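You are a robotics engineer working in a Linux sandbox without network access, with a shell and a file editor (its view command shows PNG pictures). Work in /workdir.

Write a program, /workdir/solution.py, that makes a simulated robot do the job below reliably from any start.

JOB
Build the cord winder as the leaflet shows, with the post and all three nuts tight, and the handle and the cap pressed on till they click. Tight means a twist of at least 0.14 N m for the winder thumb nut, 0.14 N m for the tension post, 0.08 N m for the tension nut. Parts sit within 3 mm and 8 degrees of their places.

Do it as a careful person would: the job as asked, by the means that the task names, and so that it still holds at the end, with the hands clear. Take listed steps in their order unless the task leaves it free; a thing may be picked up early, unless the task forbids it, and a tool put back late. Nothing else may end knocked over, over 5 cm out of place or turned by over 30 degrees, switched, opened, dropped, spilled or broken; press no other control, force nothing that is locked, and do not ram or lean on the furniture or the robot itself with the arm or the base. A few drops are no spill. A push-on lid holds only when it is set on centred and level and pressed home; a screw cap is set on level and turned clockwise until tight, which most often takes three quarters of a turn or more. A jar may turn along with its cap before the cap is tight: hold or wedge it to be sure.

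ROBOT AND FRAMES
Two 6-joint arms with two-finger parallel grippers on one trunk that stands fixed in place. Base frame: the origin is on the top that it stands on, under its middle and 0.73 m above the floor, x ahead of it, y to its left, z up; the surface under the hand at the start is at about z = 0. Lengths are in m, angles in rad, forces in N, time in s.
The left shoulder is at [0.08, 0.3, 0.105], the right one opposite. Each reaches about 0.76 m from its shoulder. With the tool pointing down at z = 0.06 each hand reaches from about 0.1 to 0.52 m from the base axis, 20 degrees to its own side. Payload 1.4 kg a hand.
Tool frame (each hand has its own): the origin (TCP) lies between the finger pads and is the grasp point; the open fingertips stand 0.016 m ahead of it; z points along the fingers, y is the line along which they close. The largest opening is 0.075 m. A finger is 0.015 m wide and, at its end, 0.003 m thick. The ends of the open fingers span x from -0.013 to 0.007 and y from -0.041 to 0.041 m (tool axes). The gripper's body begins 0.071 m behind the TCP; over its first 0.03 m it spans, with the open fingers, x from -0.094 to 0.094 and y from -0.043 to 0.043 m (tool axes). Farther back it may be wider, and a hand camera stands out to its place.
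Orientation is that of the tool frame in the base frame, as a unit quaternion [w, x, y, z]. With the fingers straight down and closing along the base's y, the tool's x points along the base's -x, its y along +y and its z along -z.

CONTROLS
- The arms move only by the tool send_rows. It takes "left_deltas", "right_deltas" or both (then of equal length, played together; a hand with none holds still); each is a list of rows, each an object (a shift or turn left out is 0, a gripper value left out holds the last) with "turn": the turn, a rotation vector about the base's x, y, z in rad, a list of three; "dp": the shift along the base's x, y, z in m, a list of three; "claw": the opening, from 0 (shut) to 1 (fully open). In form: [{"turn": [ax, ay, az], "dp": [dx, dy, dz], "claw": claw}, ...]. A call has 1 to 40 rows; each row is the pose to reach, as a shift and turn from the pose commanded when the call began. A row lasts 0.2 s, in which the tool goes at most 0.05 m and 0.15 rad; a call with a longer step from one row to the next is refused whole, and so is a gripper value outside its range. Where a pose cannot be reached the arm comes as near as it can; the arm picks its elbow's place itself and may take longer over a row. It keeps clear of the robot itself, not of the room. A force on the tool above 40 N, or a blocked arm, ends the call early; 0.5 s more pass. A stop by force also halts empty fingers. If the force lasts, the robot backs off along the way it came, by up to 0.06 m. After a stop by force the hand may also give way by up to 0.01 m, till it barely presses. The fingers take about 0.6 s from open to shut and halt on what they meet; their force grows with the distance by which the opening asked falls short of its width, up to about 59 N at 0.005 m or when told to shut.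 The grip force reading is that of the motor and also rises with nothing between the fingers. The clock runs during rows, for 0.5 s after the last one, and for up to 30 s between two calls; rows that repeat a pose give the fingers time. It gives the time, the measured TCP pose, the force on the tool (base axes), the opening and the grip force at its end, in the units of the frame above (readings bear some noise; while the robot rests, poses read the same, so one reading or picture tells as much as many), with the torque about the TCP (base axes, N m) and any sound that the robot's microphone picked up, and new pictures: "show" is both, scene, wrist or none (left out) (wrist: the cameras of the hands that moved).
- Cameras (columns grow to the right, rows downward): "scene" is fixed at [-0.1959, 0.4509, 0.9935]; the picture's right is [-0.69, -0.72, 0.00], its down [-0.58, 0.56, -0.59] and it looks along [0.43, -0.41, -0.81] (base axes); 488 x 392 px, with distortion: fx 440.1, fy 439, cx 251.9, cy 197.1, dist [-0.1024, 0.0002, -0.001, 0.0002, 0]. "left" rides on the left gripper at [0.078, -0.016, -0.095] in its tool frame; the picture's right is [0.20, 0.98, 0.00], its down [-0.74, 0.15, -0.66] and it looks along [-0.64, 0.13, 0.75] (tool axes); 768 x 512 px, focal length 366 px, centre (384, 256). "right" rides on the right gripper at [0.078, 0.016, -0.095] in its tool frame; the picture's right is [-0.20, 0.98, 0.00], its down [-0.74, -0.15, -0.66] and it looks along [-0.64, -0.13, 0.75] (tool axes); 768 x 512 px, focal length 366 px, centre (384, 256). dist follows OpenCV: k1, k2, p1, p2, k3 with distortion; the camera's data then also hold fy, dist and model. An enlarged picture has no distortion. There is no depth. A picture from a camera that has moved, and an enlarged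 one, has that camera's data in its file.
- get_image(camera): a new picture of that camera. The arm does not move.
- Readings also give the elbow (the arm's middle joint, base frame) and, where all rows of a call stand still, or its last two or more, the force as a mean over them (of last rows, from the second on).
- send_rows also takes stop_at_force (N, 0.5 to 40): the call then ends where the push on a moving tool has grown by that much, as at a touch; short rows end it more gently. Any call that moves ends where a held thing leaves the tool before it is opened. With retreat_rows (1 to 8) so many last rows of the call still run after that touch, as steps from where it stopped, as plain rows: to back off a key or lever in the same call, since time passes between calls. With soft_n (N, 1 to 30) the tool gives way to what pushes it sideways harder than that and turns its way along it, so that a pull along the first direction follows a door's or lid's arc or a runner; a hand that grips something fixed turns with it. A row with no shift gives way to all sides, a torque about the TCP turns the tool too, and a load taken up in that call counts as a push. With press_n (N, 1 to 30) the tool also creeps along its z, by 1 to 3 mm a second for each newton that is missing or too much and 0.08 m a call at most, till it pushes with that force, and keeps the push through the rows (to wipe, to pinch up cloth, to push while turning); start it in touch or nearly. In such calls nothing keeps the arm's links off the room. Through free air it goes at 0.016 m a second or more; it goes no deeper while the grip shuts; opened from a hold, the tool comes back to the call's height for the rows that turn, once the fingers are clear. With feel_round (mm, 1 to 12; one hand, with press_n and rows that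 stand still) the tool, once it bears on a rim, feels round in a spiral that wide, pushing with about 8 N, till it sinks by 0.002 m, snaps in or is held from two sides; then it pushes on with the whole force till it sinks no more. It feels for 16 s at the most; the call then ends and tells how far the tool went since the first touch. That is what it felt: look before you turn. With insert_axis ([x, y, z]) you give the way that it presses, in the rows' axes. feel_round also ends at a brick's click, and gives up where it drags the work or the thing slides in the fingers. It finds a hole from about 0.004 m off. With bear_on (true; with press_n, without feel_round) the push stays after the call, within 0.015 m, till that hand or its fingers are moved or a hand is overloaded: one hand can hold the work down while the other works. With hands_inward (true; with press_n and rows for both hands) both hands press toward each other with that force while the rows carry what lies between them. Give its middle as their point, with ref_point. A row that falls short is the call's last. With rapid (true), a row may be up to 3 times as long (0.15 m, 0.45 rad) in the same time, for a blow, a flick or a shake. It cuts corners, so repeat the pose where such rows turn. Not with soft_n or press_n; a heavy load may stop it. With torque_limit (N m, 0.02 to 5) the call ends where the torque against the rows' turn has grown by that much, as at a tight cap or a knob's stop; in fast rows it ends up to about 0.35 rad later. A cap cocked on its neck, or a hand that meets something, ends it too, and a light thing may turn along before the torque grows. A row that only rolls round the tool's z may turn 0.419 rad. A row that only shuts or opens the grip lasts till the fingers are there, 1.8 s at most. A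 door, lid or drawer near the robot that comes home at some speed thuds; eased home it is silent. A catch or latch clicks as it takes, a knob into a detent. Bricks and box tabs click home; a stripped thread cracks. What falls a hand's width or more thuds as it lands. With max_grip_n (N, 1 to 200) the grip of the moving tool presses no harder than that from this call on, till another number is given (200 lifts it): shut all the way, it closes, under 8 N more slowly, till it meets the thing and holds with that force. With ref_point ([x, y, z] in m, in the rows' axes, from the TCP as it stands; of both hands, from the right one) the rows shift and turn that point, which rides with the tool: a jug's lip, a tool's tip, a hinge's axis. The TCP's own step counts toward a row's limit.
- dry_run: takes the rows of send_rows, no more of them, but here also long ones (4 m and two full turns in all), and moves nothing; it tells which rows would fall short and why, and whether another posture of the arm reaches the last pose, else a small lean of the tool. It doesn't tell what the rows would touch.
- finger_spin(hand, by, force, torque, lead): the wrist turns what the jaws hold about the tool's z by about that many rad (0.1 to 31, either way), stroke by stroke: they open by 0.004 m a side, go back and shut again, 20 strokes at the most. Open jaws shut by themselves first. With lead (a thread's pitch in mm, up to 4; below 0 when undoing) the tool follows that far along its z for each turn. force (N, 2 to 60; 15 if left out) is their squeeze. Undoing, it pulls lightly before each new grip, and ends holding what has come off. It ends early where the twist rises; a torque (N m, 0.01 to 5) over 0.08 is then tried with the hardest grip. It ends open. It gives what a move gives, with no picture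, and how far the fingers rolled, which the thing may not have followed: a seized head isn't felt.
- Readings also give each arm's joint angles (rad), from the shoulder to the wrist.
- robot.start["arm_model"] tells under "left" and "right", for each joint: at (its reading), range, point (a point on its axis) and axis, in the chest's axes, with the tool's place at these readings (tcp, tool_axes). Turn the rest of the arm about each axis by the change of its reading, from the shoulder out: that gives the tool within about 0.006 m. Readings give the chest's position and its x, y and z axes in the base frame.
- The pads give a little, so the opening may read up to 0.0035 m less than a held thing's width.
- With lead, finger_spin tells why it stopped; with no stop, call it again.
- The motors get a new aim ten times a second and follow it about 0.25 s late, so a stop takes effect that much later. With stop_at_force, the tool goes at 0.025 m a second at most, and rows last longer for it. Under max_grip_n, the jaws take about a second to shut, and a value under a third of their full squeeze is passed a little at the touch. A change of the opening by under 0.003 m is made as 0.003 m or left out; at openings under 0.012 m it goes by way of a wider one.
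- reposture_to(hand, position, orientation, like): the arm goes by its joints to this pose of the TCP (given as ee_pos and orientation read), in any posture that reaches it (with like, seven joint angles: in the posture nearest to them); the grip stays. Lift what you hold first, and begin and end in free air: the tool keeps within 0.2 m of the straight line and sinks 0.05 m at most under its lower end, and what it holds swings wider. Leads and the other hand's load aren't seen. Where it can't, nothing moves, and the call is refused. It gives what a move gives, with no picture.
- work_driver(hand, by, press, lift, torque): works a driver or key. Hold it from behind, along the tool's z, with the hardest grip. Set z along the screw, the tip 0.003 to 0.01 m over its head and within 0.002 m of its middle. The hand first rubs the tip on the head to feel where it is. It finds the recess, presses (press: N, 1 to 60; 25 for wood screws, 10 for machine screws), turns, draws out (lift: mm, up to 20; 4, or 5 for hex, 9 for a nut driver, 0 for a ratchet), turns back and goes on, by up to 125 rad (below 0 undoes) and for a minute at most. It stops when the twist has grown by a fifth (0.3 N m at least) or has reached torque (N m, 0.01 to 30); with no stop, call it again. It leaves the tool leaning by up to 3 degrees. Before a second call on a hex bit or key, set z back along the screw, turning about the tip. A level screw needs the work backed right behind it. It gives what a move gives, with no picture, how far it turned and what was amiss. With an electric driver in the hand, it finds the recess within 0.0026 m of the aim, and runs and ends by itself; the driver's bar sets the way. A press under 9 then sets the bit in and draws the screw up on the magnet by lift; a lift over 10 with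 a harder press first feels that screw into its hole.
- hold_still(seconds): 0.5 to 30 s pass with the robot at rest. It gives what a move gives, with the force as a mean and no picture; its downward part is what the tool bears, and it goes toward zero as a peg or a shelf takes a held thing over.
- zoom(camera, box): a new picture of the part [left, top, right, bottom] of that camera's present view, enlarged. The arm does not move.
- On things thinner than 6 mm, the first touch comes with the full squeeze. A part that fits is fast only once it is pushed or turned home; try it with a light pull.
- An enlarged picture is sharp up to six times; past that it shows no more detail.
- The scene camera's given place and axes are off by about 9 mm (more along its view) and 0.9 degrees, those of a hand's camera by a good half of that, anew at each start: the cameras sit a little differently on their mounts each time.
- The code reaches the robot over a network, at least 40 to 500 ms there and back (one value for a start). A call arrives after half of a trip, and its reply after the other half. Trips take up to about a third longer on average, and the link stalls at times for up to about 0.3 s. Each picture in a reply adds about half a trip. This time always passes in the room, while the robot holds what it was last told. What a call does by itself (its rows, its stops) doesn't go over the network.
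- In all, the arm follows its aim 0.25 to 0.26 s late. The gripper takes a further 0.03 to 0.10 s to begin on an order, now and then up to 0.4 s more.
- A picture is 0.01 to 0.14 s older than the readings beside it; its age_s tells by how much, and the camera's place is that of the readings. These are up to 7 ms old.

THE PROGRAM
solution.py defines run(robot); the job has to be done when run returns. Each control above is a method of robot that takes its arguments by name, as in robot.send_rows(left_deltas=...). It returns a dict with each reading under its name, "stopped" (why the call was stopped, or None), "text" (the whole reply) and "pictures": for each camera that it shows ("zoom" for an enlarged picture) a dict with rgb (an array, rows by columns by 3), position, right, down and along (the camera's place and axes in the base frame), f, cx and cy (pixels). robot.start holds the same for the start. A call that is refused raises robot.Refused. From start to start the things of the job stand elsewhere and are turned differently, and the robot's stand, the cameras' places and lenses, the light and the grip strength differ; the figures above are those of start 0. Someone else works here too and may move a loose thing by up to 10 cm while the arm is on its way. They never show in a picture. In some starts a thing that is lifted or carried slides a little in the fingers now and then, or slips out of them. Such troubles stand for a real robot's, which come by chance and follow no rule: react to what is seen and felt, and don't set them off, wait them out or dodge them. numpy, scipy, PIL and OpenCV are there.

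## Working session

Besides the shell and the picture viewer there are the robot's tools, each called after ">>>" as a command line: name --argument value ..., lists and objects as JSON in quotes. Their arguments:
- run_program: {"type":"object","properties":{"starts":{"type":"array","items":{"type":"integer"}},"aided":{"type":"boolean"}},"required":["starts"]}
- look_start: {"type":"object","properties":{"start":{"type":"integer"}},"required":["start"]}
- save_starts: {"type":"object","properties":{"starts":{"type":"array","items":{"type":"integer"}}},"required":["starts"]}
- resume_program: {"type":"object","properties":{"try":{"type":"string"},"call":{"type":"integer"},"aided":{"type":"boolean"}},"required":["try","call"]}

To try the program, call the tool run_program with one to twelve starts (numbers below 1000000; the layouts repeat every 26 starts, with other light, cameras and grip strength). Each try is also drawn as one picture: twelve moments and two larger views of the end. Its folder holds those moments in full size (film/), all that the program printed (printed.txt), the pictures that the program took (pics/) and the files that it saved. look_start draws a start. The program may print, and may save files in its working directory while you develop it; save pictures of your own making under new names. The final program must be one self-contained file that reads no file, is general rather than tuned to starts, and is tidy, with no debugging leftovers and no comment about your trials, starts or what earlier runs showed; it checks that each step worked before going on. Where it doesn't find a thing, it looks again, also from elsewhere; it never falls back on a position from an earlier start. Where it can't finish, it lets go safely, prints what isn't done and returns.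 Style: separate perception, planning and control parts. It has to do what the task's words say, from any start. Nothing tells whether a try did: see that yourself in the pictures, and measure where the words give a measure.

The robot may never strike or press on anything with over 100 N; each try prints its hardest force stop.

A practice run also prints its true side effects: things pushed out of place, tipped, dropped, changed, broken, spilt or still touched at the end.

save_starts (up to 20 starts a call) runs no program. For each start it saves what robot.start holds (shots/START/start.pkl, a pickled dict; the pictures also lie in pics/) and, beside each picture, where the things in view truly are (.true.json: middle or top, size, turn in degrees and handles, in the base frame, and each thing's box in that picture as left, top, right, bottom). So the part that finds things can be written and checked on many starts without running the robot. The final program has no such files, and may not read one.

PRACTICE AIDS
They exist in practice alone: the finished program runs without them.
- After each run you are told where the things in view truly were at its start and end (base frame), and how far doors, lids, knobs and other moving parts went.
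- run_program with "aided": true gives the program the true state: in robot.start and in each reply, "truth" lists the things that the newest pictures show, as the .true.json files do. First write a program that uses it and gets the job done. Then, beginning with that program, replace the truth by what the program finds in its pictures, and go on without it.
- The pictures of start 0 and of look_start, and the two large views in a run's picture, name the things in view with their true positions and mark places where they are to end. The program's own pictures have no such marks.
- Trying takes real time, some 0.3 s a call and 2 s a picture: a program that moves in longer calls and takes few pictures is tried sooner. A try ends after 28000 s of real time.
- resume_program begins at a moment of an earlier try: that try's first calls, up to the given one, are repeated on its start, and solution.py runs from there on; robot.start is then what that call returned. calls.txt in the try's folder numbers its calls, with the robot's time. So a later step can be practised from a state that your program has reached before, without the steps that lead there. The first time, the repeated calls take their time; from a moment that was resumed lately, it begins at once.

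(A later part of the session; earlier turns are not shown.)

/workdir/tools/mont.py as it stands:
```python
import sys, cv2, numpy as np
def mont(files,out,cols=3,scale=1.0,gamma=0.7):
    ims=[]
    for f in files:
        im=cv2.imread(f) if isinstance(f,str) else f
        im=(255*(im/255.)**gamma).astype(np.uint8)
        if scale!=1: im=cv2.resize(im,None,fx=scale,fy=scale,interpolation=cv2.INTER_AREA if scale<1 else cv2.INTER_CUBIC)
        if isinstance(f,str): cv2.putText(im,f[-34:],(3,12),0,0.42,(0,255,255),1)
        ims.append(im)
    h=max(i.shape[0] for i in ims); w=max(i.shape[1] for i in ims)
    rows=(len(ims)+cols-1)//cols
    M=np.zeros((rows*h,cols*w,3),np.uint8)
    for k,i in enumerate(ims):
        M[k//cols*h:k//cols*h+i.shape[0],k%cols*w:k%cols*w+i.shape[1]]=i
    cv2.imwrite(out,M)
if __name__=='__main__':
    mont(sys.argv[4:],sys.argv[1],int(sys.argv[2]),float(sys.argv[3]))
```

View /workdir/v/a.png

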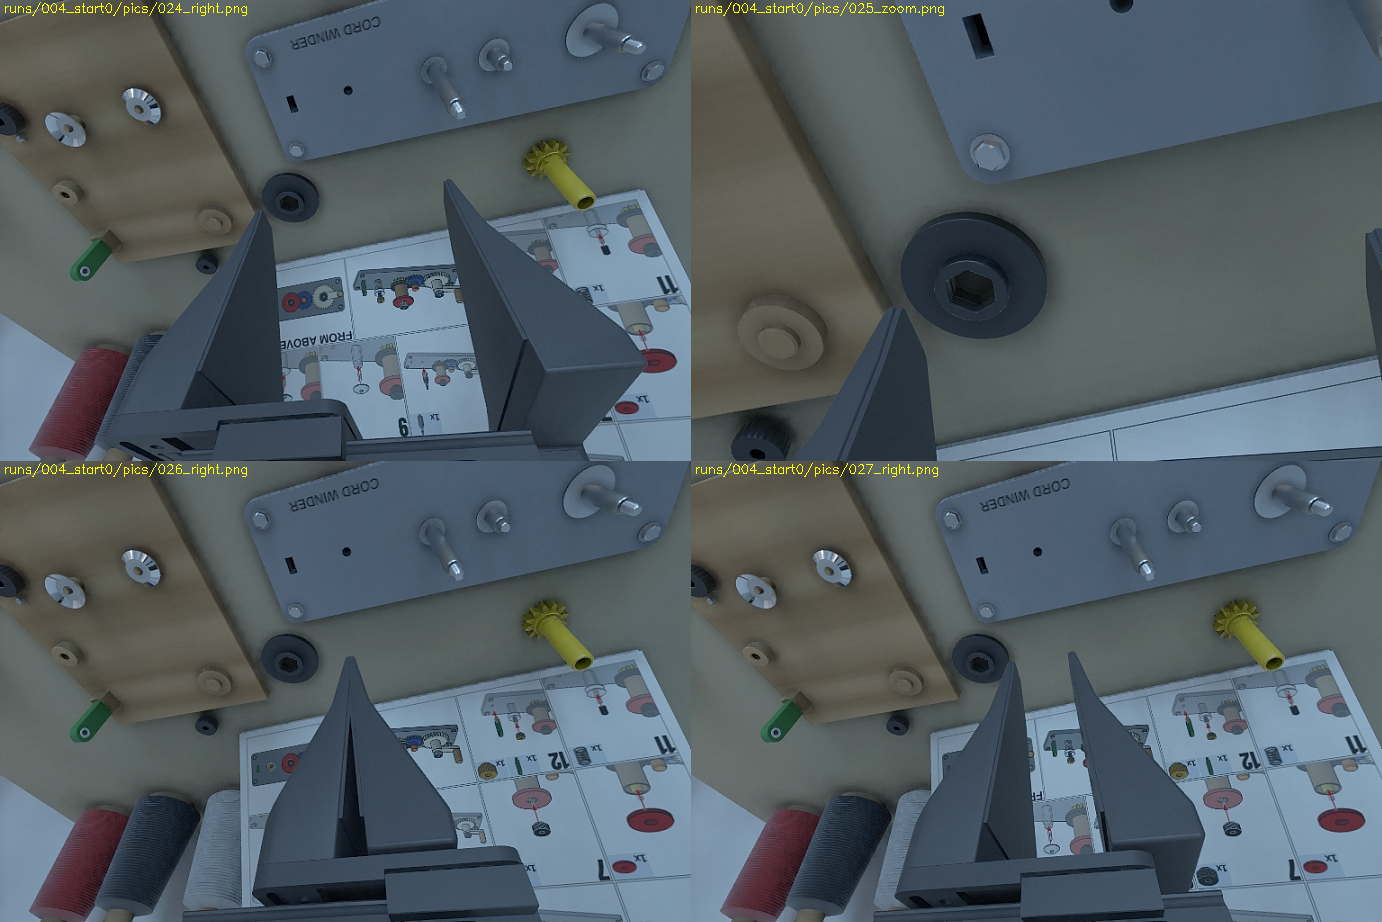

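```bash
cd /workdir; mkdir -p src exp; cat > src/a_geometry.py <<'E'
import numpy as np
import cv2
from scipy import ndimage
from scipy.spatial.transform import Rotation

# ======================================================================================
# Geometry and kinematics
# ======================================================================================

MM = 0.001
DEG = np.pi / 180
EX, EY, EZ = np.eye(3)


def unit(v):
    v = np.asarray(v, float)
    return v / np.maximum(np.linalg.norm(v, axis=-1, keepdims=True), 1e-12)


def rot(vector):
    return cv2.Rodrigues(np.asarray(vector, float))[0]


def rotvec(matrix):
    return Rotation.from_matrix(matrix).as_rotvec()


def pose(position=(0, 0, 0), rotation=None):
    T = np.eye(4)
    T[:3, 3] = position
    if rotation is not None:
        T[:3, :3] = rotation
    return T


def inv(T):
    return pose(-T[:3, :3].T @ T[:3, 3], T[:3, :3].T)


def apply(T, points):
    return np.asarray(points, float) @ T[:3, :3].T + T[:3, 3]


def shifted(T, shift):
    return pose(T[:3, 3] + shift, T[:3, :3])


def turned(T, vector, about=None):
    """T turned by a rotation vector (outer axes) about a point, by default its own origin."""
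    about = T[:3, 3] if about is None else np.asarray(about, float)
    R = rot(vector)
    return pose(about + R @ (T[:3, 3] - about), R @ T[:3, :3])


def nudged(T, step):
    """T after a step of six numbers: a shift and a turn about its own origin, in outer axes."""
    return pose(T[:3, 3] + step[:3], rot(step[3:]) @ T[:3, :3])


def difference(T, reference):
    """The step of six numbers that takes reference to T."""
    return np.r_[T[:3, 3] - reference[:3, 3], rotvec(T[:3, :3] @ reference[:3, :3].T)]


def swing_between(a, b):
    """The shortest rotation vector that takes direction a to direction b."""
    axis = np.cross(a, b)
    size = np.linalg.norm(axis)
    if size < 1e-9:
        return np.zeros(3) if np.dot(a, b) > 0 else np.pi * unit(np.cross(a, [0.3, 0.5, 0.8]))
    return axis / size * np.arctan2(size, np.dot(a, b))


def angle_between(a, b):
    return np.arctan2(np.linalg.norm(np.cross(a, b)), np.dot(a, b))


def wrap(angle, period=2 * np.pi):
    return (angle + period / 2) % period - period / 2


def heading(angle):
    return np.array([np.cos(angle), np.sin(angle), 0.0])


def azimuth(v):
    return np.arctan2(v[1], v[0])


class Kinematics:
    """One arm. Joints: yaw, shoulder, elbow, pitch, swing, roll; all zero with the tool down."""

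    AXES = np.array([EZ, EY, EY, EY, EX, EZ])
    POINTS = np.array([[0, 0, 0], [0.02, 0, 0], [0.02, 0, 0.264], [0.265, 0, 0.324],
                       [0.265, 0, 0.25], [0.265, 0, 0.25]])
    TOOL = pose([0.221, 0, 0.0837], np.diag([-1.0, 1.0, -1.0]))
    ZERO = np.array([0, 0, 1, 1, 1, 0]) * np.pi / 2
    REAL_JOINTS = [0, 1, 3, 4, 5, 6]

    def __init__(self, side, start):
        model = start["arm_model"][side]
        self.mirror = 1 if side == "left" else -1
        self.signs = np.array([-self.mirror, 1, 1, 1, self.mirror, self.mirror])
        self.origin = np.array([*model["point"][0][:2], start["chest position"][2]])
        limits = (np.array(model["range"])[self.REAL_JOINTS].T - self.ZERO) * self.signs
        self.lower, self.upper = limits.min(0), limits.max(0)

    def from_reading(self, angles):
        return (np.array(angles)[self.REAL_JOINTS] - self.ZERO) * self.signs

    def to_reading(self, q):
        return np.insert(q * self.signs + self.ZERO, 2, 0.0)

    def chain(self, q):
        """The tool's pose, and a point on each joint's axis with that axis."""
        T = pose(self.origin)
        points, axes = np.zeros((6, 3)), np.zeros((6, 3))
        for i, (point, axis) in enumerate(zip(self.POINTS, self.AXES)):
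            points[i], axes[i] = apply(T, point), T[:3, :3] @ axis
            R = rot(axis * q[i])
            T = T @ pose(point - R @ point, R)
        return T @ self.TOOL, points, axes

    def forward(self, q):
        return self.chain(q)[0]

    def jacobian(self, q):
        T, points, axes = self.chain(q)
        return np.vstack([np.cross(axes, T[:3, 3] - points).T, axes.T])

    def inverse(self, T):
        """The elbow-up joint angles for a tool pose, or None if it is too far; limits are not checked."""
        wrist = apply(T @ inv(self.TOOL), self.POINTS[4]) - self.origin
        yaw = azimuth(wrist)
        R = rot(-yaw * EZ) @ T[:3, :3] @ self.TOOL[:3, :3].T
        lean = np.arctan2(R[0, 2], R[2, 2])
        swing = -np.arcsin(np.clip(R[1, 2], -1, 1))
        roll = np.arctan2(R[1, 0], R[1, 1])
        upper, fore, hand = np.diff(self.POINTS[1:5], axis=0)
        x = np.hypot(wrist[0], wrist[1]) - self.POINTS[1, 0] - hand[2] * np.sin(lean)
        z = wrist[2] - hand[2] * np.cos(lean)
        a, b = np.linalg.norm(upper), np.linalg.norm(fore)
        cosine = (x * x + z * z - a * a - b * b) / (2 * a * b)
        if abs(cosine) > 1:
            return None
        bend = np.arccos(cosine)
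        shoulder = np.arctan2(x, z) - np.arctan2(b * np.sin(bend), a + b * cosine)
        elbow = bend - np.arctan2(fore[0], fore[2])
        return np.array([yaw, shoulder, elbow, lean - shoulder - elbow, swing, roll])

    def margin(self, q):
        """How far the nearest joint is from its end."""
        return -1.0 if q is None else min((q - self.lower).min(), (self.upper - q).min())
E
cat > tools/dev.py <<'E'
# development helpers (not part of the solution)
import glob, pickle, time, os, sys
def load_src(g, upto=None):
    for f in sorted(glob.glob('/workdir/src/*.py')):
        if upto and os.path.basename(f)[0]>upto: break
        exec(compile(open(f).read(), f, 'exec'), g)
class Recorder:
    def __init__(s, robot):
        s._r=robot; s.start=robot.start; s.Refused=robot.Refused; s._f=open('log.pkl','wb'); s._t=time.time(); s._n=0
        s._dump('start',{},robot.start)
    def _dump(s,name,kw,r):
        d={k:v for k,v in r.items() if k!='pictures'}
        d['pictures']={c:{k:v for k,v in p.items() if k!='rgb'} for c,p in r.get('pictures',{}).items()}
        pickle.dump((s._n,name,kw,d,time.time()-s._t),s._f); s._f.flush(); s._n+=1
    def note(s,tag,**kw):
        pickle.dump((s._n-1,'note:'+tag,kw,{},time.time()-s._t),s._f); s._f.flush()
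    def __getattr__(s,name):
        fn=getattr(s._r,name)
        def call(**kw):
            try: r=fn(**kw)
            except s.Refused as e:
                s._dump(name,kw,{'text':'REFUSED '+str(e)}); raise
            s._dump(name,kw,r); return r
        return call
def read_log(run):
    out=[]; f=open(run+'/log.pkl','rb')
    while True:
        try: out.append(pickle.load(f))
        except EOFError: return out
E
cat > tools/useexp.sh <<'E'
#!/bin/bash
cat > /workdir/solution.py <<F
import sys; sys.path.insert(0,'/workdir/tools')
import dev; dev.load_src(globals())
F
cat "$@" >> /workdir/solution.py
E
chmod +x tools/useexp.sh
cat > exp/raw.py <<'E'
class Raw:
    def __init__(s,robot,side):
        s.r=robot; s.side=side; s.k=Kinematics(side,robot.start)
        s.q=s.k.from_reading(robot.start[side+'_joint angles'])
    def reposture(s,q):
        T=s.k.forward(q); x,y,z,w=Rotation.from_matrix(T[:3,:3]).as_quat()
        r=s.r.reposture_to(hand=s.side,position=list(T[:3,3]),orientation=[w,x,y,z]); s.q=q.copy()
        s.r.note('cmd',side=s.side,q=q); return r
    def go(s,q,extra=0,claw=None,speed=1,**kw):
        assert s.k.margin(q)>0.005,(q,)
        T0=s.k.forward(s.q); n=1
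        while True:
            Ts=[s.k.forward(s.q+(q-s.q)*i/n) for i in range(n+1)]
            D=np.array([difference(b,a) for a,b in zip(Ts,Ts[1:])])
            if np.linalg.norm(D[:,:3],axis=1).max()<0.04*speed and np.linalg.norm(D[:,3:],axis=1).max()<0.14*speed: break
            n+=1
        rows=[]
        for T in Ts[1:]+[Ts[-1]]*extra:
            d=difference(T,T0); rows.append({'dp':d[:3].tolist(),'turn':d[3:].tolist()})
            if claw is not None: rows[-1]['claw']=claw
        r=s.r.send_rows(**{s.side+'_deltas':rows},**kw); s.q=q.copy()
        s.r.note('cmd',side=s.side,q=q); return r
    def tool(s,p,roll=0,tilt=0,side_tilt=0):
        az=azimuth(np.array(p)-s.k.origin)
        return pose(p,rot(az*EZ)@rot(-tilt*EY)@rot(side_tilt*EX)@rot(roll*EZ)@s.k.TOOL[:3,:3])
E
cat > exp/e2.py <<'E'
def run(robot):
    robot=dev.Recorder(robot)
    a=Raw(robot,'right')
    q0=a.k.inverse(a.tool([0.26,-0.15,0.15],roll=-0.5,tilt=0.05))
    a.reposture(a.k.inverse(a.tool([0.32,-0.25,0.15],roll=-0.2,tilt=0.1)))
    a.go(q0,show='wrist')
    for j in range(6):
        st=0.006 if j<3 else 0.014
        for k in [-6,-5,-4,-3,-2,-1,0,1,2,3,2,1,0,-1,-2,-3,-4,0]:
            q=q0.copy(); q[j]+=k*st
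            a.go(q,show='wrist')
    rng=np.random.default_rng(0); n=0
    while n<45:
        p=[rng.uniform(0.2,0.31),rng.uniform(-0.25,0.03),rng.uniform(0.135,0.18)]
        T=a.tool(p,roll=rng.uniform(-1.9,1.9),tilt=rng.uniform(-0.1,0.4),side_tilt=rng.uniform(-0.3,0.3))
        q=a.k.inverse(T)
        if a.k.margin(q)<0.03: continue
        a.go(q,extra=1,show='wrist'); n+=1
E
tools/useexp.sh exp/raw.py exp/e2.py; python3 - <<'E'
import sys; sys.path.insert(0,'/workdir/tools')
import dev,pickle; dev.load_src(globals())
d=pickle.load(open('/workdir/shots/1/start.pkl','rb'))
for side in('left','right'):
    k=Kinematics(side,d); q=k.from_reading(d[side+'_joint angles']); T=k.forward(q)
    print(T[:3,3],d[side+'_ee_pos'],k.inverse(T)-q,k.lower,k.upper)
    q=np.array([.3,.2,.4,-.7,.5,1.]); print(k.inverse(k.forward(q)))
E
```

```text
[0.28714433 0.37242923 0.11487119] [0.2876, 0.3726, 0.1149] [-1.11022302e-16  2.77555756e-16 -4.44089210e-16  1.11022302e-16
 -5.20417043e-18  1.66533454e-16] [-3.01942    -1.53589    -1.53588633 -3.10668633 -1.53588633 -2.05949   ] [ 2.58309     2.05949     1.48353367 -0.03490633  1.53589367  2.05949   ]
[ 0.3  0.2  0.4 -0.7  0.5  1. ]
[ 0.39692148 -0.29506476  0.11839685] [0.3966, -0.2952, 0.1186] [-3.81639165e-17 -7.21644966e-16  8.88178420e-16 -1.66533454e-16
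  0.00000000e+00  3.98986399e-17] [-2.58309    -1.53589    -1.53588633 -3.10668633 -1.53589367 -2.05949   ] [ 3.01942     2.05949     1.48353367 -0.03490633  1.53588633  2.05949   ]
[ 0.3  0.2  0.4 -0.7  0.5  1. ]
```

>>> run_program --starts '[0]'

```text
start 0: the program ran to its end; ended at 291 s after 155 calls; force stops 0; side effects: none; picture: runs/005_start0/film.png
truly, at the start (base frame, m): crank wheel middle [0.36, 0.375, 0.031], turned 93.0 degrees; idler gear middle [0.113, 0.041, 0.01], turned -129.0 degrees; reel pinion middle [0.378, -0.035, 0.035], turned 163.0 degrees; drive flange middle [0.37, -0.268, 0.006], turned -70.0 degrees; tension disc middle [0.254, -0.345, 0.02], turned -90.0 degrees; tension disc middle [0.254, -0.41, 0.023], turned -90.0 degrees; cord guide middle [0.37, -0.472, 0.041], turned -90.0 degrees; idler cap middle [0.297, 0.078, 0.006], turned -105.0 degrees; crank handle middle [0.137, 0.191, 0.009], turned -176.0 degrees; winder thumb nut middle [0.432, -0.392, 0.007], turned 179.0 degrees; tension post middle [0.192, -0.563, 0.009], turned -130.0 degrees; tension nut middle [0.19, -0.183, 0.007], turned 134.0 degrees; winder parts board middle [0.295, -0.398, 0.013], turned -90.0 degrees; cord winder leaflet middle [0.541, -0.149, 0.133], turned -86.0 degrees; cord cone middle [0.6, -0.43, 0.083], turned -90.0 degrees; cord cone middle [0.59, -0.545, 0.083], turned -90.0 degrees
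truly, at the end (base frame, m): crank wheel middle [0.36, 0.375, 0.031], turned 93.0 degrees; idler gear middle [0.113, 0.041, 0.01], turned -129.0 degrees; reel pinion middle [0.378, -0.035, 0.035], turned 163.0 degrees; drive flange middle [0.37, -0.268, 0.006], turned -70.0 degrees; reel core middle [0.147, -0.445, 0.022], turned 95.0 degrees; top flange middle [0.295, -0.6, 0.006], turned 131.0 degrees; tension disc middle [0.254, -0.345, 0.02], turned -90.0 degrees; tension disc middle [0.254, -0.41, 0.023], turned -90.0 degrees; winder thumb nut middle [0.236, -0.456, 0.019], turned -66.0 degrees; idler cap middle [0.297, 0.078, 0.006], turned -105.0 degrees; crank handle middle [0.137, 0.191, 0.009], turned -176.0 degrees; tension post middle [0.192, -0.563, 0.009], turned -130.0 degrees; tension nut middle [0.19, -0.183, 0.007], turned 134.0 degrees; cord winder leaflet middle [0.541, -0.149, 0.133], turned -86.0 degrees; winder parts board middle [0.295, -0.398, 0.013], turned -90.0 degrees
```

```bash
cd /workdir; cat > tools/an2.py <<'E'
import sys; sys.path.insert(0,'/workdir/tools')
import dev; dev.load_src(globals())
np.set_printoptions(precision=1,suppress=True,linewidth=170)
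L=dev.read_log(sys.argv[1]); k=Kinematics('right',L[0][3])
def camT(p): return pose(p['position'],Rotation.from_matrix(np.array([p['right'],p['down'],p['along']]).T).as_matrix())
rows=[];X=[]
for i,(n,name,kw,r,t) in enumerate(L):
    if name=='note:cmd':
        rr=L[i-1][3]
        if not rr['pictures']: print(rr['text']); continue
        q=k.from_reading(rr['right_joint angles']); C=camT(rr['pictures']['right'])
        X.append(difference(inv(k.forward(q))@C,np.eye(4))); rows.append((n,kw['q'],q,C,rr))
X=np.array(X); m=X.mean(0); print(['%.5f'%v for v in m],X.std(0)*1000)
M=nudged(np.eye(4),m)
out=[]
for j,(n,qc,q,C,rr) in enumerate(rows):
    q2=k.inverse(C@inv(M)); out.append((n,qc,q2,C))
    if 1<=j<=108:
        jj=(j-1)//18
        if (j-1)%18==0: print('\njoint',jj,end=' ')
        print('(%d %.1f)'%(round(1000*(qc-rows[0][1])[jj]),1000*(q2-rows[0][1])[jj]),end=' ')
    elif j>108 and j<135: print('\n',n,(q2-qc)*1000,np.sign(qc-rows[j-1][1]),qc*57.3,rr['right_contact_force'],end='')
import pickle; pickle.dump((M,out),open('/workdir/v/e2.pkl','wb'))
E
python3 tools/an2.py runs/005_start0; ls runs/005_start0/pics | head -12 | tr '\n' ' '
```

```text
clock: 1.2
left_ee_pos: [0.3955, 0.2947, 0.1117]
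left_orientation: [-0.011, -0.001, 1.0, -0.004]
left_contact_force: [-0.2, -1.0, 0.1]
left_moment: [-0.02, 0.01, 0.0]
left_finger_gap: 0.0749
left_finger_force: 0.1
left_joint angles: [0.01, 0.44, 0.0, 1.342, 1.381, 1.562, 0.012]
left_elbow: [0.193, 0.2989, 0.344]
right_ee_pos: [0.3211, -0.251, 0.152]
right_orientation: [0.049, 0.002, 0.999, 0.01]
right_contact_force: [3.3, 0.2, 2.1]
right_moment: [0.0, 0.06, 0.07]
right_finger_gap: 0.0749
right_finger_force: 0.1
right_joint angles: [0.155, 0.052, 0.0, 1.653, 1.337, 1.566, 0.161]
right_elbow: [0.0929, -0.295, 0.3689]
chest position: [0.0, 0.0002, 0.1051]
chest axes: [[1.0, 0.0, 0.0], [0.0, 1.0, 0.0], [0.0, 0.0, 1.0]]
['0.07746', '0.01586', '-0.09518', '-0.51405', '-0.63192', '1.68896'] [0.2 0.2 0.2 1.1 0.9 0.9]

joint 0 (-36 -31.8) (-30 -26.5) (-24 -27.2) (-18 -25.2) (-12 -19.9) (-6 -14.3) (0 -7.6) (6 -5.1) (12 6.3) (18 10.4) (12 8.7) (6 4.0) (0 2.9) (-6 -4.0) (-12 -8.7) (-18 -16.3) (-24 -22.1) (0 -7.6) 
joint 1 (-36 -26.8) (-30 -26.2) (-24 -26.0) (-18 -24.0) (-12 -18.6) (-6 -14.9) (0 -9.5) (6 -4.6) (12 1.7) (18 6.6) (12 8.4) (6 7.4) (0 8.2) (-6 5.2) (-12 2.5) (-18 -8.6) (-24 -12.2) (0 -9.8) 
joint 2 (-36 -23.9) (-30 -22.9) (-24 -22.6) (-18 -22.3) (-12 -13.8) (-6 -11.5) (0 -5.3) (6 -2.1) (12 5.6) (18 11.6) (12 10.7) (6 10.6) (0 7.1) (-6 3.9) (-12 -2.9) (-18 -11.3) (-24 -14.9) (0 -8.5) 
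joint 3 (-84 -72.3) (-70 -70.5) (-56 -63.3) (-42 -47.5) (-28 -31.5) (-14 -24.2) (0 -5.4) (14 13.3) (28 22.8) (42 38.8) (28 34.5) (14 24.2) (0 9.7) (-14 -4.1) (-28 -22.2) (-42 -39.0) (-56 -47.1) (0 -9.7) 
joint 4 (-84 -78.2) (-70 -74.5) (-56 -61.5) (-42 -52.0) (-28 -41.1) (-14 -19.9) (0 -10.9) (14 4.5) (28 20.8) (42 34.4) (28 33.3) (14 19.1) (0 6.2) (-14 -3.4) (-28 -24.2) (-42 -33.7) (-56 -49.7) (0 -8.5) 
joint 5 (-84 -79.6) (-70 -74.3) (-56 -64.0) (-42 -52.3) (-28 -36.7) (-14 -29.0) (0 -9.1) (14 5.5) (28 21.0) (42 29.0) (28 28.1) (14 19.5) (0 6.7) (-14 -11.8) (-28 -23.2) (-42 -35.2) (-56 -52.0) (0 -10.0) 
 111 [ 5.3  2.6 -4.4  3.1 -7.9  5.5] [-1. -1.  1. -1.  1. -1.] [  7.3 -17.7  33.  -25.7  20.  -81.4] [-0.1, 0.8, 0.7]
 112 [ -2.7  -5.9   7.9   0.4  12.8 -11. ] [ 1.  1. -1.  1. -1.  1.] [ 68.9   1.6  11.9 -25.  -21.7  76.3] [-0.9, -1.1, -0.7]
 113 [ 1.5  8.6 -6.7 -6.  -5.6  8.8] [-1. -1.  1.  1.  1. -1.] [  1.5 -18.7  22.4 -22.    5.5 -58.5] [0.7, 0.1, -0.1]
 114 [-7.4 -8.1 -9.  10.5 -6.9  5.7] [ 1.  1.  1. -1.  1. -1.] [ 28.8 -15.3  27.3 -23.7   8.5 -66.6] [0.9, -0.1, 0.9]
 115 [-5.3  7.4  9.2 -6.3  9.2 -4.4] [ 1. -1. -1.  1. -1.  1.] [ 44.6 -16.2  17.5 -15.7   3.3  97.4] [1.3, 0.0, -0.7]
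 116 [-2.3 -6.2 10.   6.7  4.6  4.8] [ 1.  1. -1. -1. -1. -1.] [ 47.1  -1.5  13.1 -19.6  -8.1  37.5] [0.1, -0.9, 0.2]
 117 [ -3.3 -15.5  21.9 -12.   -3.2   8. ] [ 1.  1. -1.  1.  1. -1.] [ 56.4  18.8 -20.4  -9.2  -6.  -30.2] [-1.5, -2.7, -1.5]
 118 [ 3.5 11.1 -7.4 -4.3 -1.3 -4.6] [-1. -1.  1.  1.  1.  1.] [42.2 -3.9 11.4 -8.9  4.1 77.9] [1.3, 1.6, 0.5]
 119 [-0.  -6.8  8.9  9.9  4.4  6.1] [ 1.  1. -1. -1. -1. -1.] [ 63.8  -1.4   6.1 -23.6 -15.7 -58.3] [0.6, -1.1, 0.0]
 120 [  8.3   8.7  -4.4 -11.2  -6.  -10.4] [-1. -1.  1.  1.  1.  1.] [ 48.4  -7.5  18.5  -6.2 -14.7  42.9] [0.1, 1.1, 0.9]
 121 [ 3.9 -3.1  9.1  6.8 -5.4  6.9] [-1.  1. -1. -1.  1. -1.] [ 28.9  -6.3  16.9 -13.3   6.   18.4] [-1.2, 1.0, -0.5]
 122 [ -6.3 -17.9  20.8   3.  -10.3  10.3] [ 1.  1. -1. -1.  1. -1.] [ 48.1  11.5   0.5 -20.1  17.3 -70.9] [-0.6, -1.4, -1.0]
 123 [ -1.8  -7.    7.3  -8.   -5.8 -12. ] [ 1.  1. -1.  1.  1.  1.] [ 50.2  22.8 -18.9 -13.1  18.7  -6.9] [-2.1, -2.1, -2.3]
 124 [  7.3  23.3 -24.    0.2   2.6  -9.5] [-1. -1.  1.  1. -1.  1.] [ 31.    9.1  -5.6 -11.9  10.6   4.6] [2.0, 2.3, 1.6]
 125 [ -1.    4.6 -11.7   9.9  -5.9 -11.8] [ 1.  1.  1. -1.  1.  1.] [ 52.4   9.6   4.  -35.8  15.9  79.7] [0.1, 0.1, 1.2]
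 126 [-1.  -4.   4.1 -2.2 11.2  8.7] [ 1.  1. -1.  1. -1. -1.] [ 75.   18.2 -16.1  -8.3 -10.5  59.2] [0.4, -2.3, -1.5]
 127 [  4.1 -10.1   7.9  -5.7  -7.1   8.6] [-1.  1. -1.  1.  1. -1.] [ 48.4  30.9 -29.9  -6.6  15.4  13.7] [-2.1, -0.6, -0.9]
 128 [ -6.   11.7 -10.2   5.2   9.    8.6] [ 1. -1.  1. -1. -1. -1.] [  62.   -10.6   16.9  -20.6  -17.  -104.3] [0.4, 0.2, 1.2]
 129 [  6.7   9.6  12.    6.6  -8.9 -10.1] [-1. -1. -1. -1.  1.  1.] [ 41.  -11.6  15.  -21.7 -14.9 -94.6] [-0.6, 0.2, -0.7]
 130 [ 3.8 -7.6  5.4 -2.8 -6.7 -5.9] [-1.  1.  1.  1.  1.  1.] [ 17.4  -4.7  15.5 -21.5   3.4 -38.2] [-2.3, -0.1, -0.9]
 131 [-6.7 -5.9  8.5  7.  -6.7 -2. ] [ 1.  1. -1. -1.  1.  1.] [ 36.9   1.3   8.1 -26.7   5.9 -14. ] [-1.1, -0.8, -0.4]
 132 [-3.6  9.6 -6.8 -5.1  6.8 -7.7] [ 1. -1.  1.  1. -1.  1.] [ 42.2  -2.    9.8 -24.  -15.3  10.4] [1.9, 0.6, 1.4]
 133 [ -4.3 -11.6   9.5  -3.7  -4.  -14. ] [ 1.  1. -1.  1.  1.  1.] [ 60.1  16.2  -7.8 -14.8  11.2  69. ] [-1.0, -2.1, -1.4]
 134 [ 3.3  6.6 -3.8 -6.2  8.7  9.3] [-1. -1.  1.  1. -1. -1.] [ 48.1  -7.9  18.3 -12.5   6.9  32.3] [0.1, 0.8, -0.2]
 135 [ 9.2 -3.8 13.9 -7.1  2.9  2.4] [-1.  1. -1.  1. -1. -1.] [ 10.6  -7.2  10.2  -8.4  -1.6 -87.2] [-0.6, 0.3, -1.7]
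 136 [  0.7  -9.1   9.7   6.2   8.8 -13.8] [ 1.  1. -1. -1. -1.  1.] [ 53.5   4.3   7.1 -11.9 -11.4  93.1] [-0.4, -0.5, -1.0]000_left.json 000_left.png 000_right.json 000_right.png 000_scene.json 000_scene.png 002_right.json 002_right.png 003_right.json 003_right.png 004_right.json 004_right.png 
```

```bash
cd /workdir; python3 tools/mont.py v/a.png 2 1 runs/005_start0/pics/{002,115,128,135}_right.png
```

```text
[ WARN:0@0.087] global loadsave.cpp:275 findDecoder imread_('runs/005_start0/pics/135_right.png'): can't open/read file: check file path/integrity
Traceback (most recent call last):
  File "/workdir/tools/mont.py", line 17, in <module>
    mont(sys.argv[4:],sys.argv[1],int(sys.argv[2]),float(sys.argv[3]))
    ~~~~^^^^^^^^^^^^^^^^^^^^^^^^^^^^^^^^^^^^^^^^^^^^^^^^^^^^^^^^^^^^^^
  File "/workdir/tools/mont.py", line 6, in mont
    im=(255*(im/255.)**gamma).astype(np.uint8)
             ~~^~~~~
TypeError: unsupported operand type(s) for /: 'NoneType' and 'float'
```

View /workdir/v/a.png

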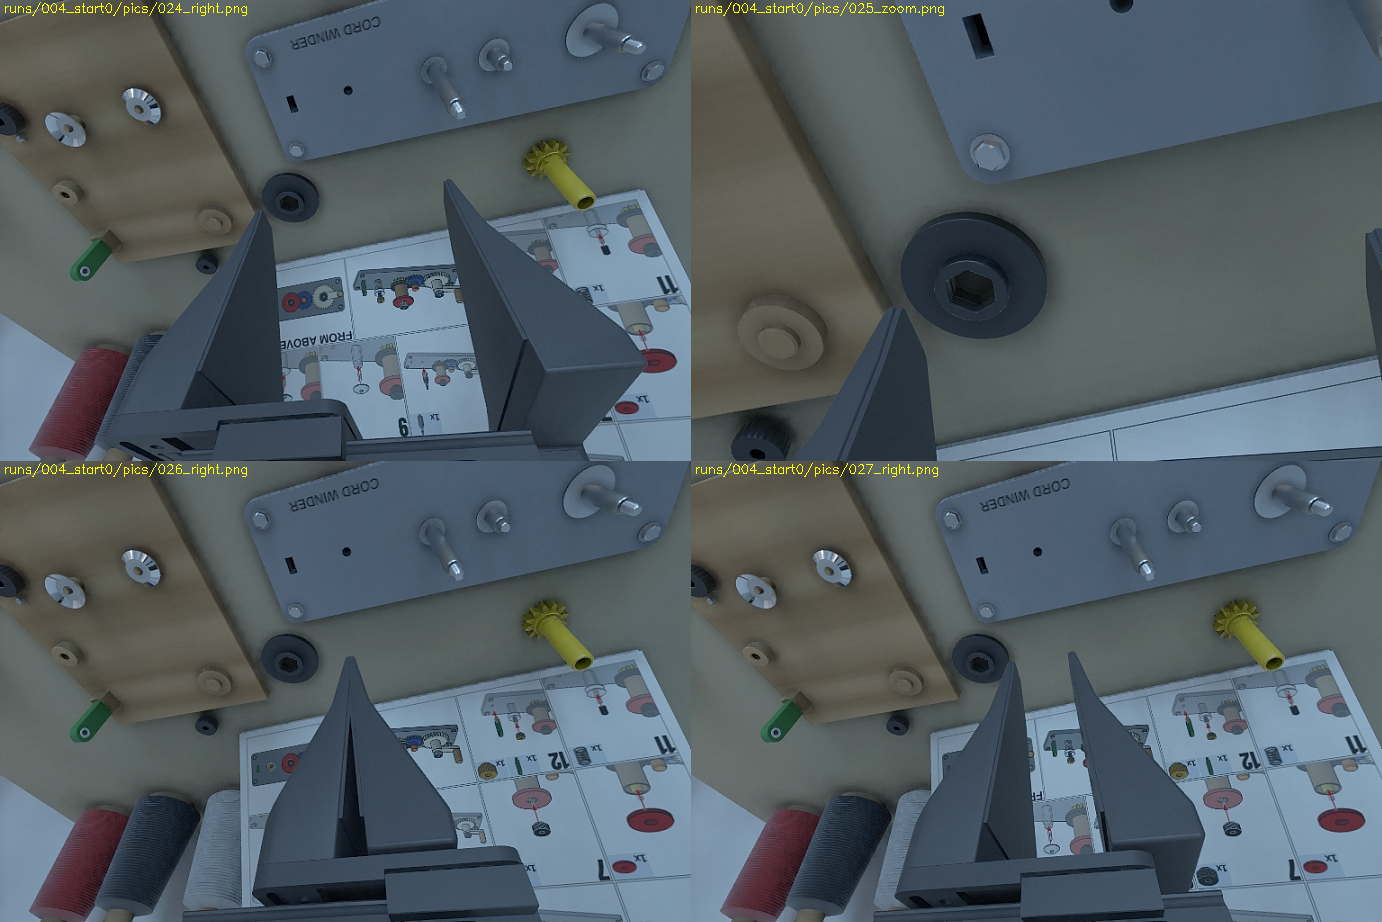

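```bash
cd /workdir; sed -i 's/^    ims=\[\]/    import os\n    if os.path.exists(out): os.remove(out)\n    ims=[]/' tools/mont.py; ls runs/005_start0/pics/*.png | sed 's/.*\///; s/_right.png//' | tr '\n' ' '; du -sh runs/005_start0; df -h /workdir | tail -1
```

```text
000_left.png 000 000_scene.png 002 003 004 006 007 008 009 010 012 013 014 015 016 018 019 020 021 022 024 025 026 027 028 030 031 032 033 034 036 037 038 039 040 042 043 044 045 046 048 049 050 051 052 054 055 056 057 058 060 061 062 063 065 066 067 068 069 071 072 073 074 075 077 078 079 080 081 083 084 085 086 088 089 090 091 092 094 095 096 097 098 100 101 102 103 104 106 107 108 109 110 112 113 114 115 116 118 119 120 121 122 123 125 126 127 128 129 130 132 133 134 136 137 139 140 142 143 144 146 147 148 150 151 152 153 155 156 157 158 160 161 162 163 165 166 168 169 170 171 172 174 175 176 177 178 180 181 182 183 184 186 187 188 189 76M	runs/005_start0
/dev/vda        252G  1.5G   80G   2% /
```

```bash
cd /workdir; cat >> tools/dev.py <<'E'
def pic_files(run):
    """(call index, camera) -> png file, by order."""
    L=read_log(run); out={}
    for cam in ('left','right','scene','zoom'):
        files=sorted(glob.glob(run+f'/pics/*_{cam}.png'),key=lambda f:int(os.path.basename(f).split('_')[0]))
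        calls=[n for n,name,kw,r,t in L if cam in r.get('pictures',{})]
        if len(files)!=len(calls): print('picture count differs',cam,len(files),len(calls))
        for n,f in zip(calls,files): out[n,cam]=f
    return out
def load_pic(run,n,cam,L=None,F=None):
    import cv2
    L=L or read_log(run); F=F or pic_files(run)
    r=next(r for m,name,kw,r,t in L if m==n and not name.startswith('note'))
    p=dict(r['pictures'][cam]); p['rgb']=cv2.imread(F[n,cam])[:,:,::-1].copy()
    return p
E
python3 - <<'E'
import sys; sys.path.insert(0,'/workdir/tools')
import dev,mont
F=dev.pic_files('/workdir/runs/005_start0')
mont.mont([F[n,'right'] for n in (2,115,128,135)],'/workdir/v/a.png',2,1)
E
```

```text
(no output)
```

View /workdir/v/a.png

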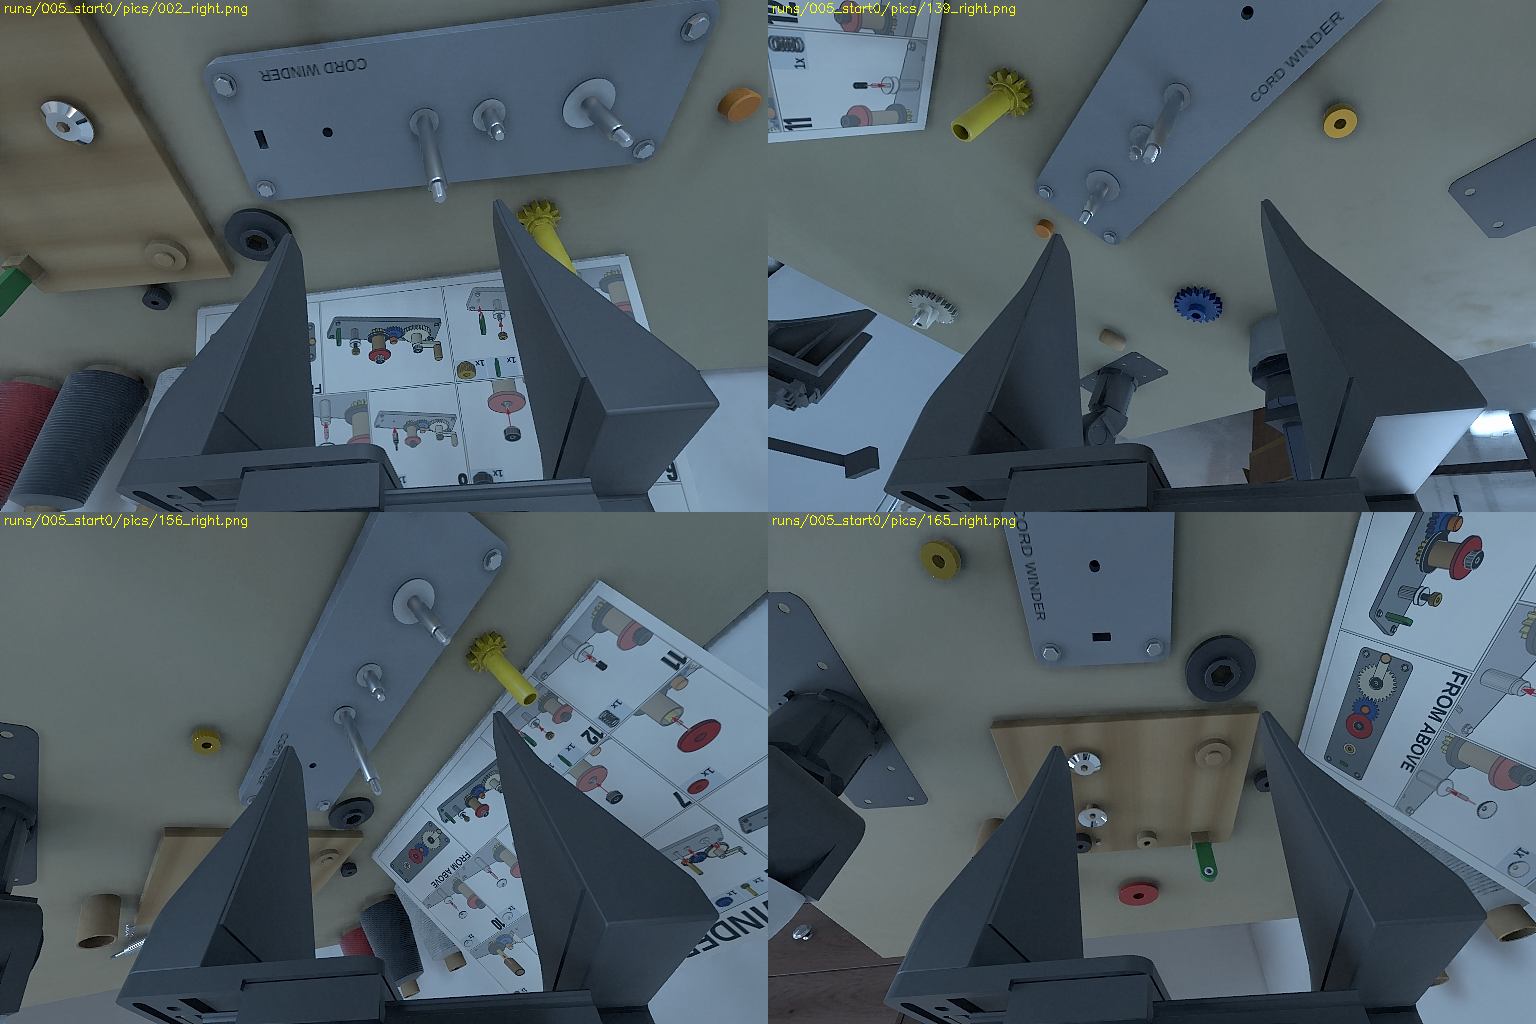

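```bash
cd /workdir; python3 - <<'E'
import sys,json; sys.path.insert(0,'/workdir/tools')
import dev; dev.load_src(globals())
np.set_printoptions(precision=1,suppress=True)
def cam(f):
    p=json.load(open(f)); return p
def ray(p,u,v):
    return np.array(p['along'])+np.array(p['right'])*(u-p['cx'])/p['f']+np.array(p['down'])*(v-p['cy'])/p['f']
p8=cam('runs/003_start5/pics/008_zoom.json'); p9=cam('runs/003_start5/pics/009_zoom.json')
def hit(p,u,v,z,ox=0):
    d=ray(p,(u-ox)/1.8,(v-706)/1.8); o=np.array(p['position']); return o+d*(z-o[2])/d[2]
print('check',hit(p9,1325,1187,.024,878)*1e3,hit(p9,1459,1252,.026,878)*1e3,hit(p9,1161,1033,.026,878)*1e3,hit(p9,1199,791,.044,878)*1e3,hit(p8,419,1252,.07)*1e3)
for n,u,v,z in [('b',93,1131,.019),('b',257,1247,.019),('b',627,773,.019),('b',790,863,.019),('wc',279,1123,.015),('wi',408,1030,.015),('wr',490,973,.015),('slot',691,838,.014),('edge',160,1222,.014),('edge',500,1118,.014),('edge',300,960,.014),('edge',730,803,.014)]:
    print(n,hit(p8,u,v,z)*1e3)
for (u,v),(u2,v2) in [((279,1123),(281,1003)),((408,1030),(410,966)),((490,973),(502,780)),((279,1123),(280,1032)),((408,1030),(409,988)),((490,973),(501,810))]:
    b=hit(p8,u,v,.015); d=ray(p8,u2/1.8,(v2-706)/1.8); o=np.array(p8['position'])
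    t=((b-o)[:2]@d[:2])/(d[:2]@d[:2]); print('top',(o+t*d)*1e3)
print('board')
for n,u,v,z in [('c',948,1090,.012),('c',1418,1340,.012),('c',1685,1133,.012),('c',1232,915,.012),('pin',1498,1075,.022),('hole',1389,1011,.024),('boss',1086,1068,.022),('d1',1325,1187,.024),('d2',1425,1115,.026),('guide',1278,945,.025)]:
    print(n,hit(p9,u,v,z,878)*1e3)
E
```

```text
check [ 304.7 -516.2   24. ] [ 243.4 -515.1   26. ] [ 414. -555.   26.] [ 507.1 -701.6   44. ] [ 226.6 -136.8   70. ]
b [ 369.2 -142.3   19. ]
b [ 295.8 -142.1   19. ]
b [ 368.8 -410.5   19. ]
b [ 294.9 -410.4   19. ]
wc [ 332.6 -190.2   15. ]
wi [ 333.5 -253.2   15. ]
wr [ 333.4 -294.5   15. ]
slot [ 332.1 -402.2   14. ]
edge [ 328.4 -132.1   14. ]
edge [ 284.3 -243.3   14. ]
edge [ 384.6 -254.6   14. ]
edge [ 334.9 -428.3   14. ]
top [ 332.7 -190.1   66.3]
top [ 333.8 -252.9   43. ]
top [ 333.8 -294.2   97.5]
top [ 332.8 -190.    54.2]
top [ 333.8 -252.9   33.5]
top [ 333.5 -294.4   85.2]
board
c [ 461.9 -477.3   12. ]
c [ 232.7 -475.7   12. ]
c [ 232. -664.   12.]
c [ 461.5 -670.8   12. ]
pin [ 301.4 -632.5   22. ]
hole [ 358.5 -638.2   24. ]
boss [ 423.3 -517.8   22. ]
d1 [ 304.7 -516.2   24. ]
d2 [ 303.5 -582.1   26. ]
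guide [ 421.1 -646.5   25. ]
```

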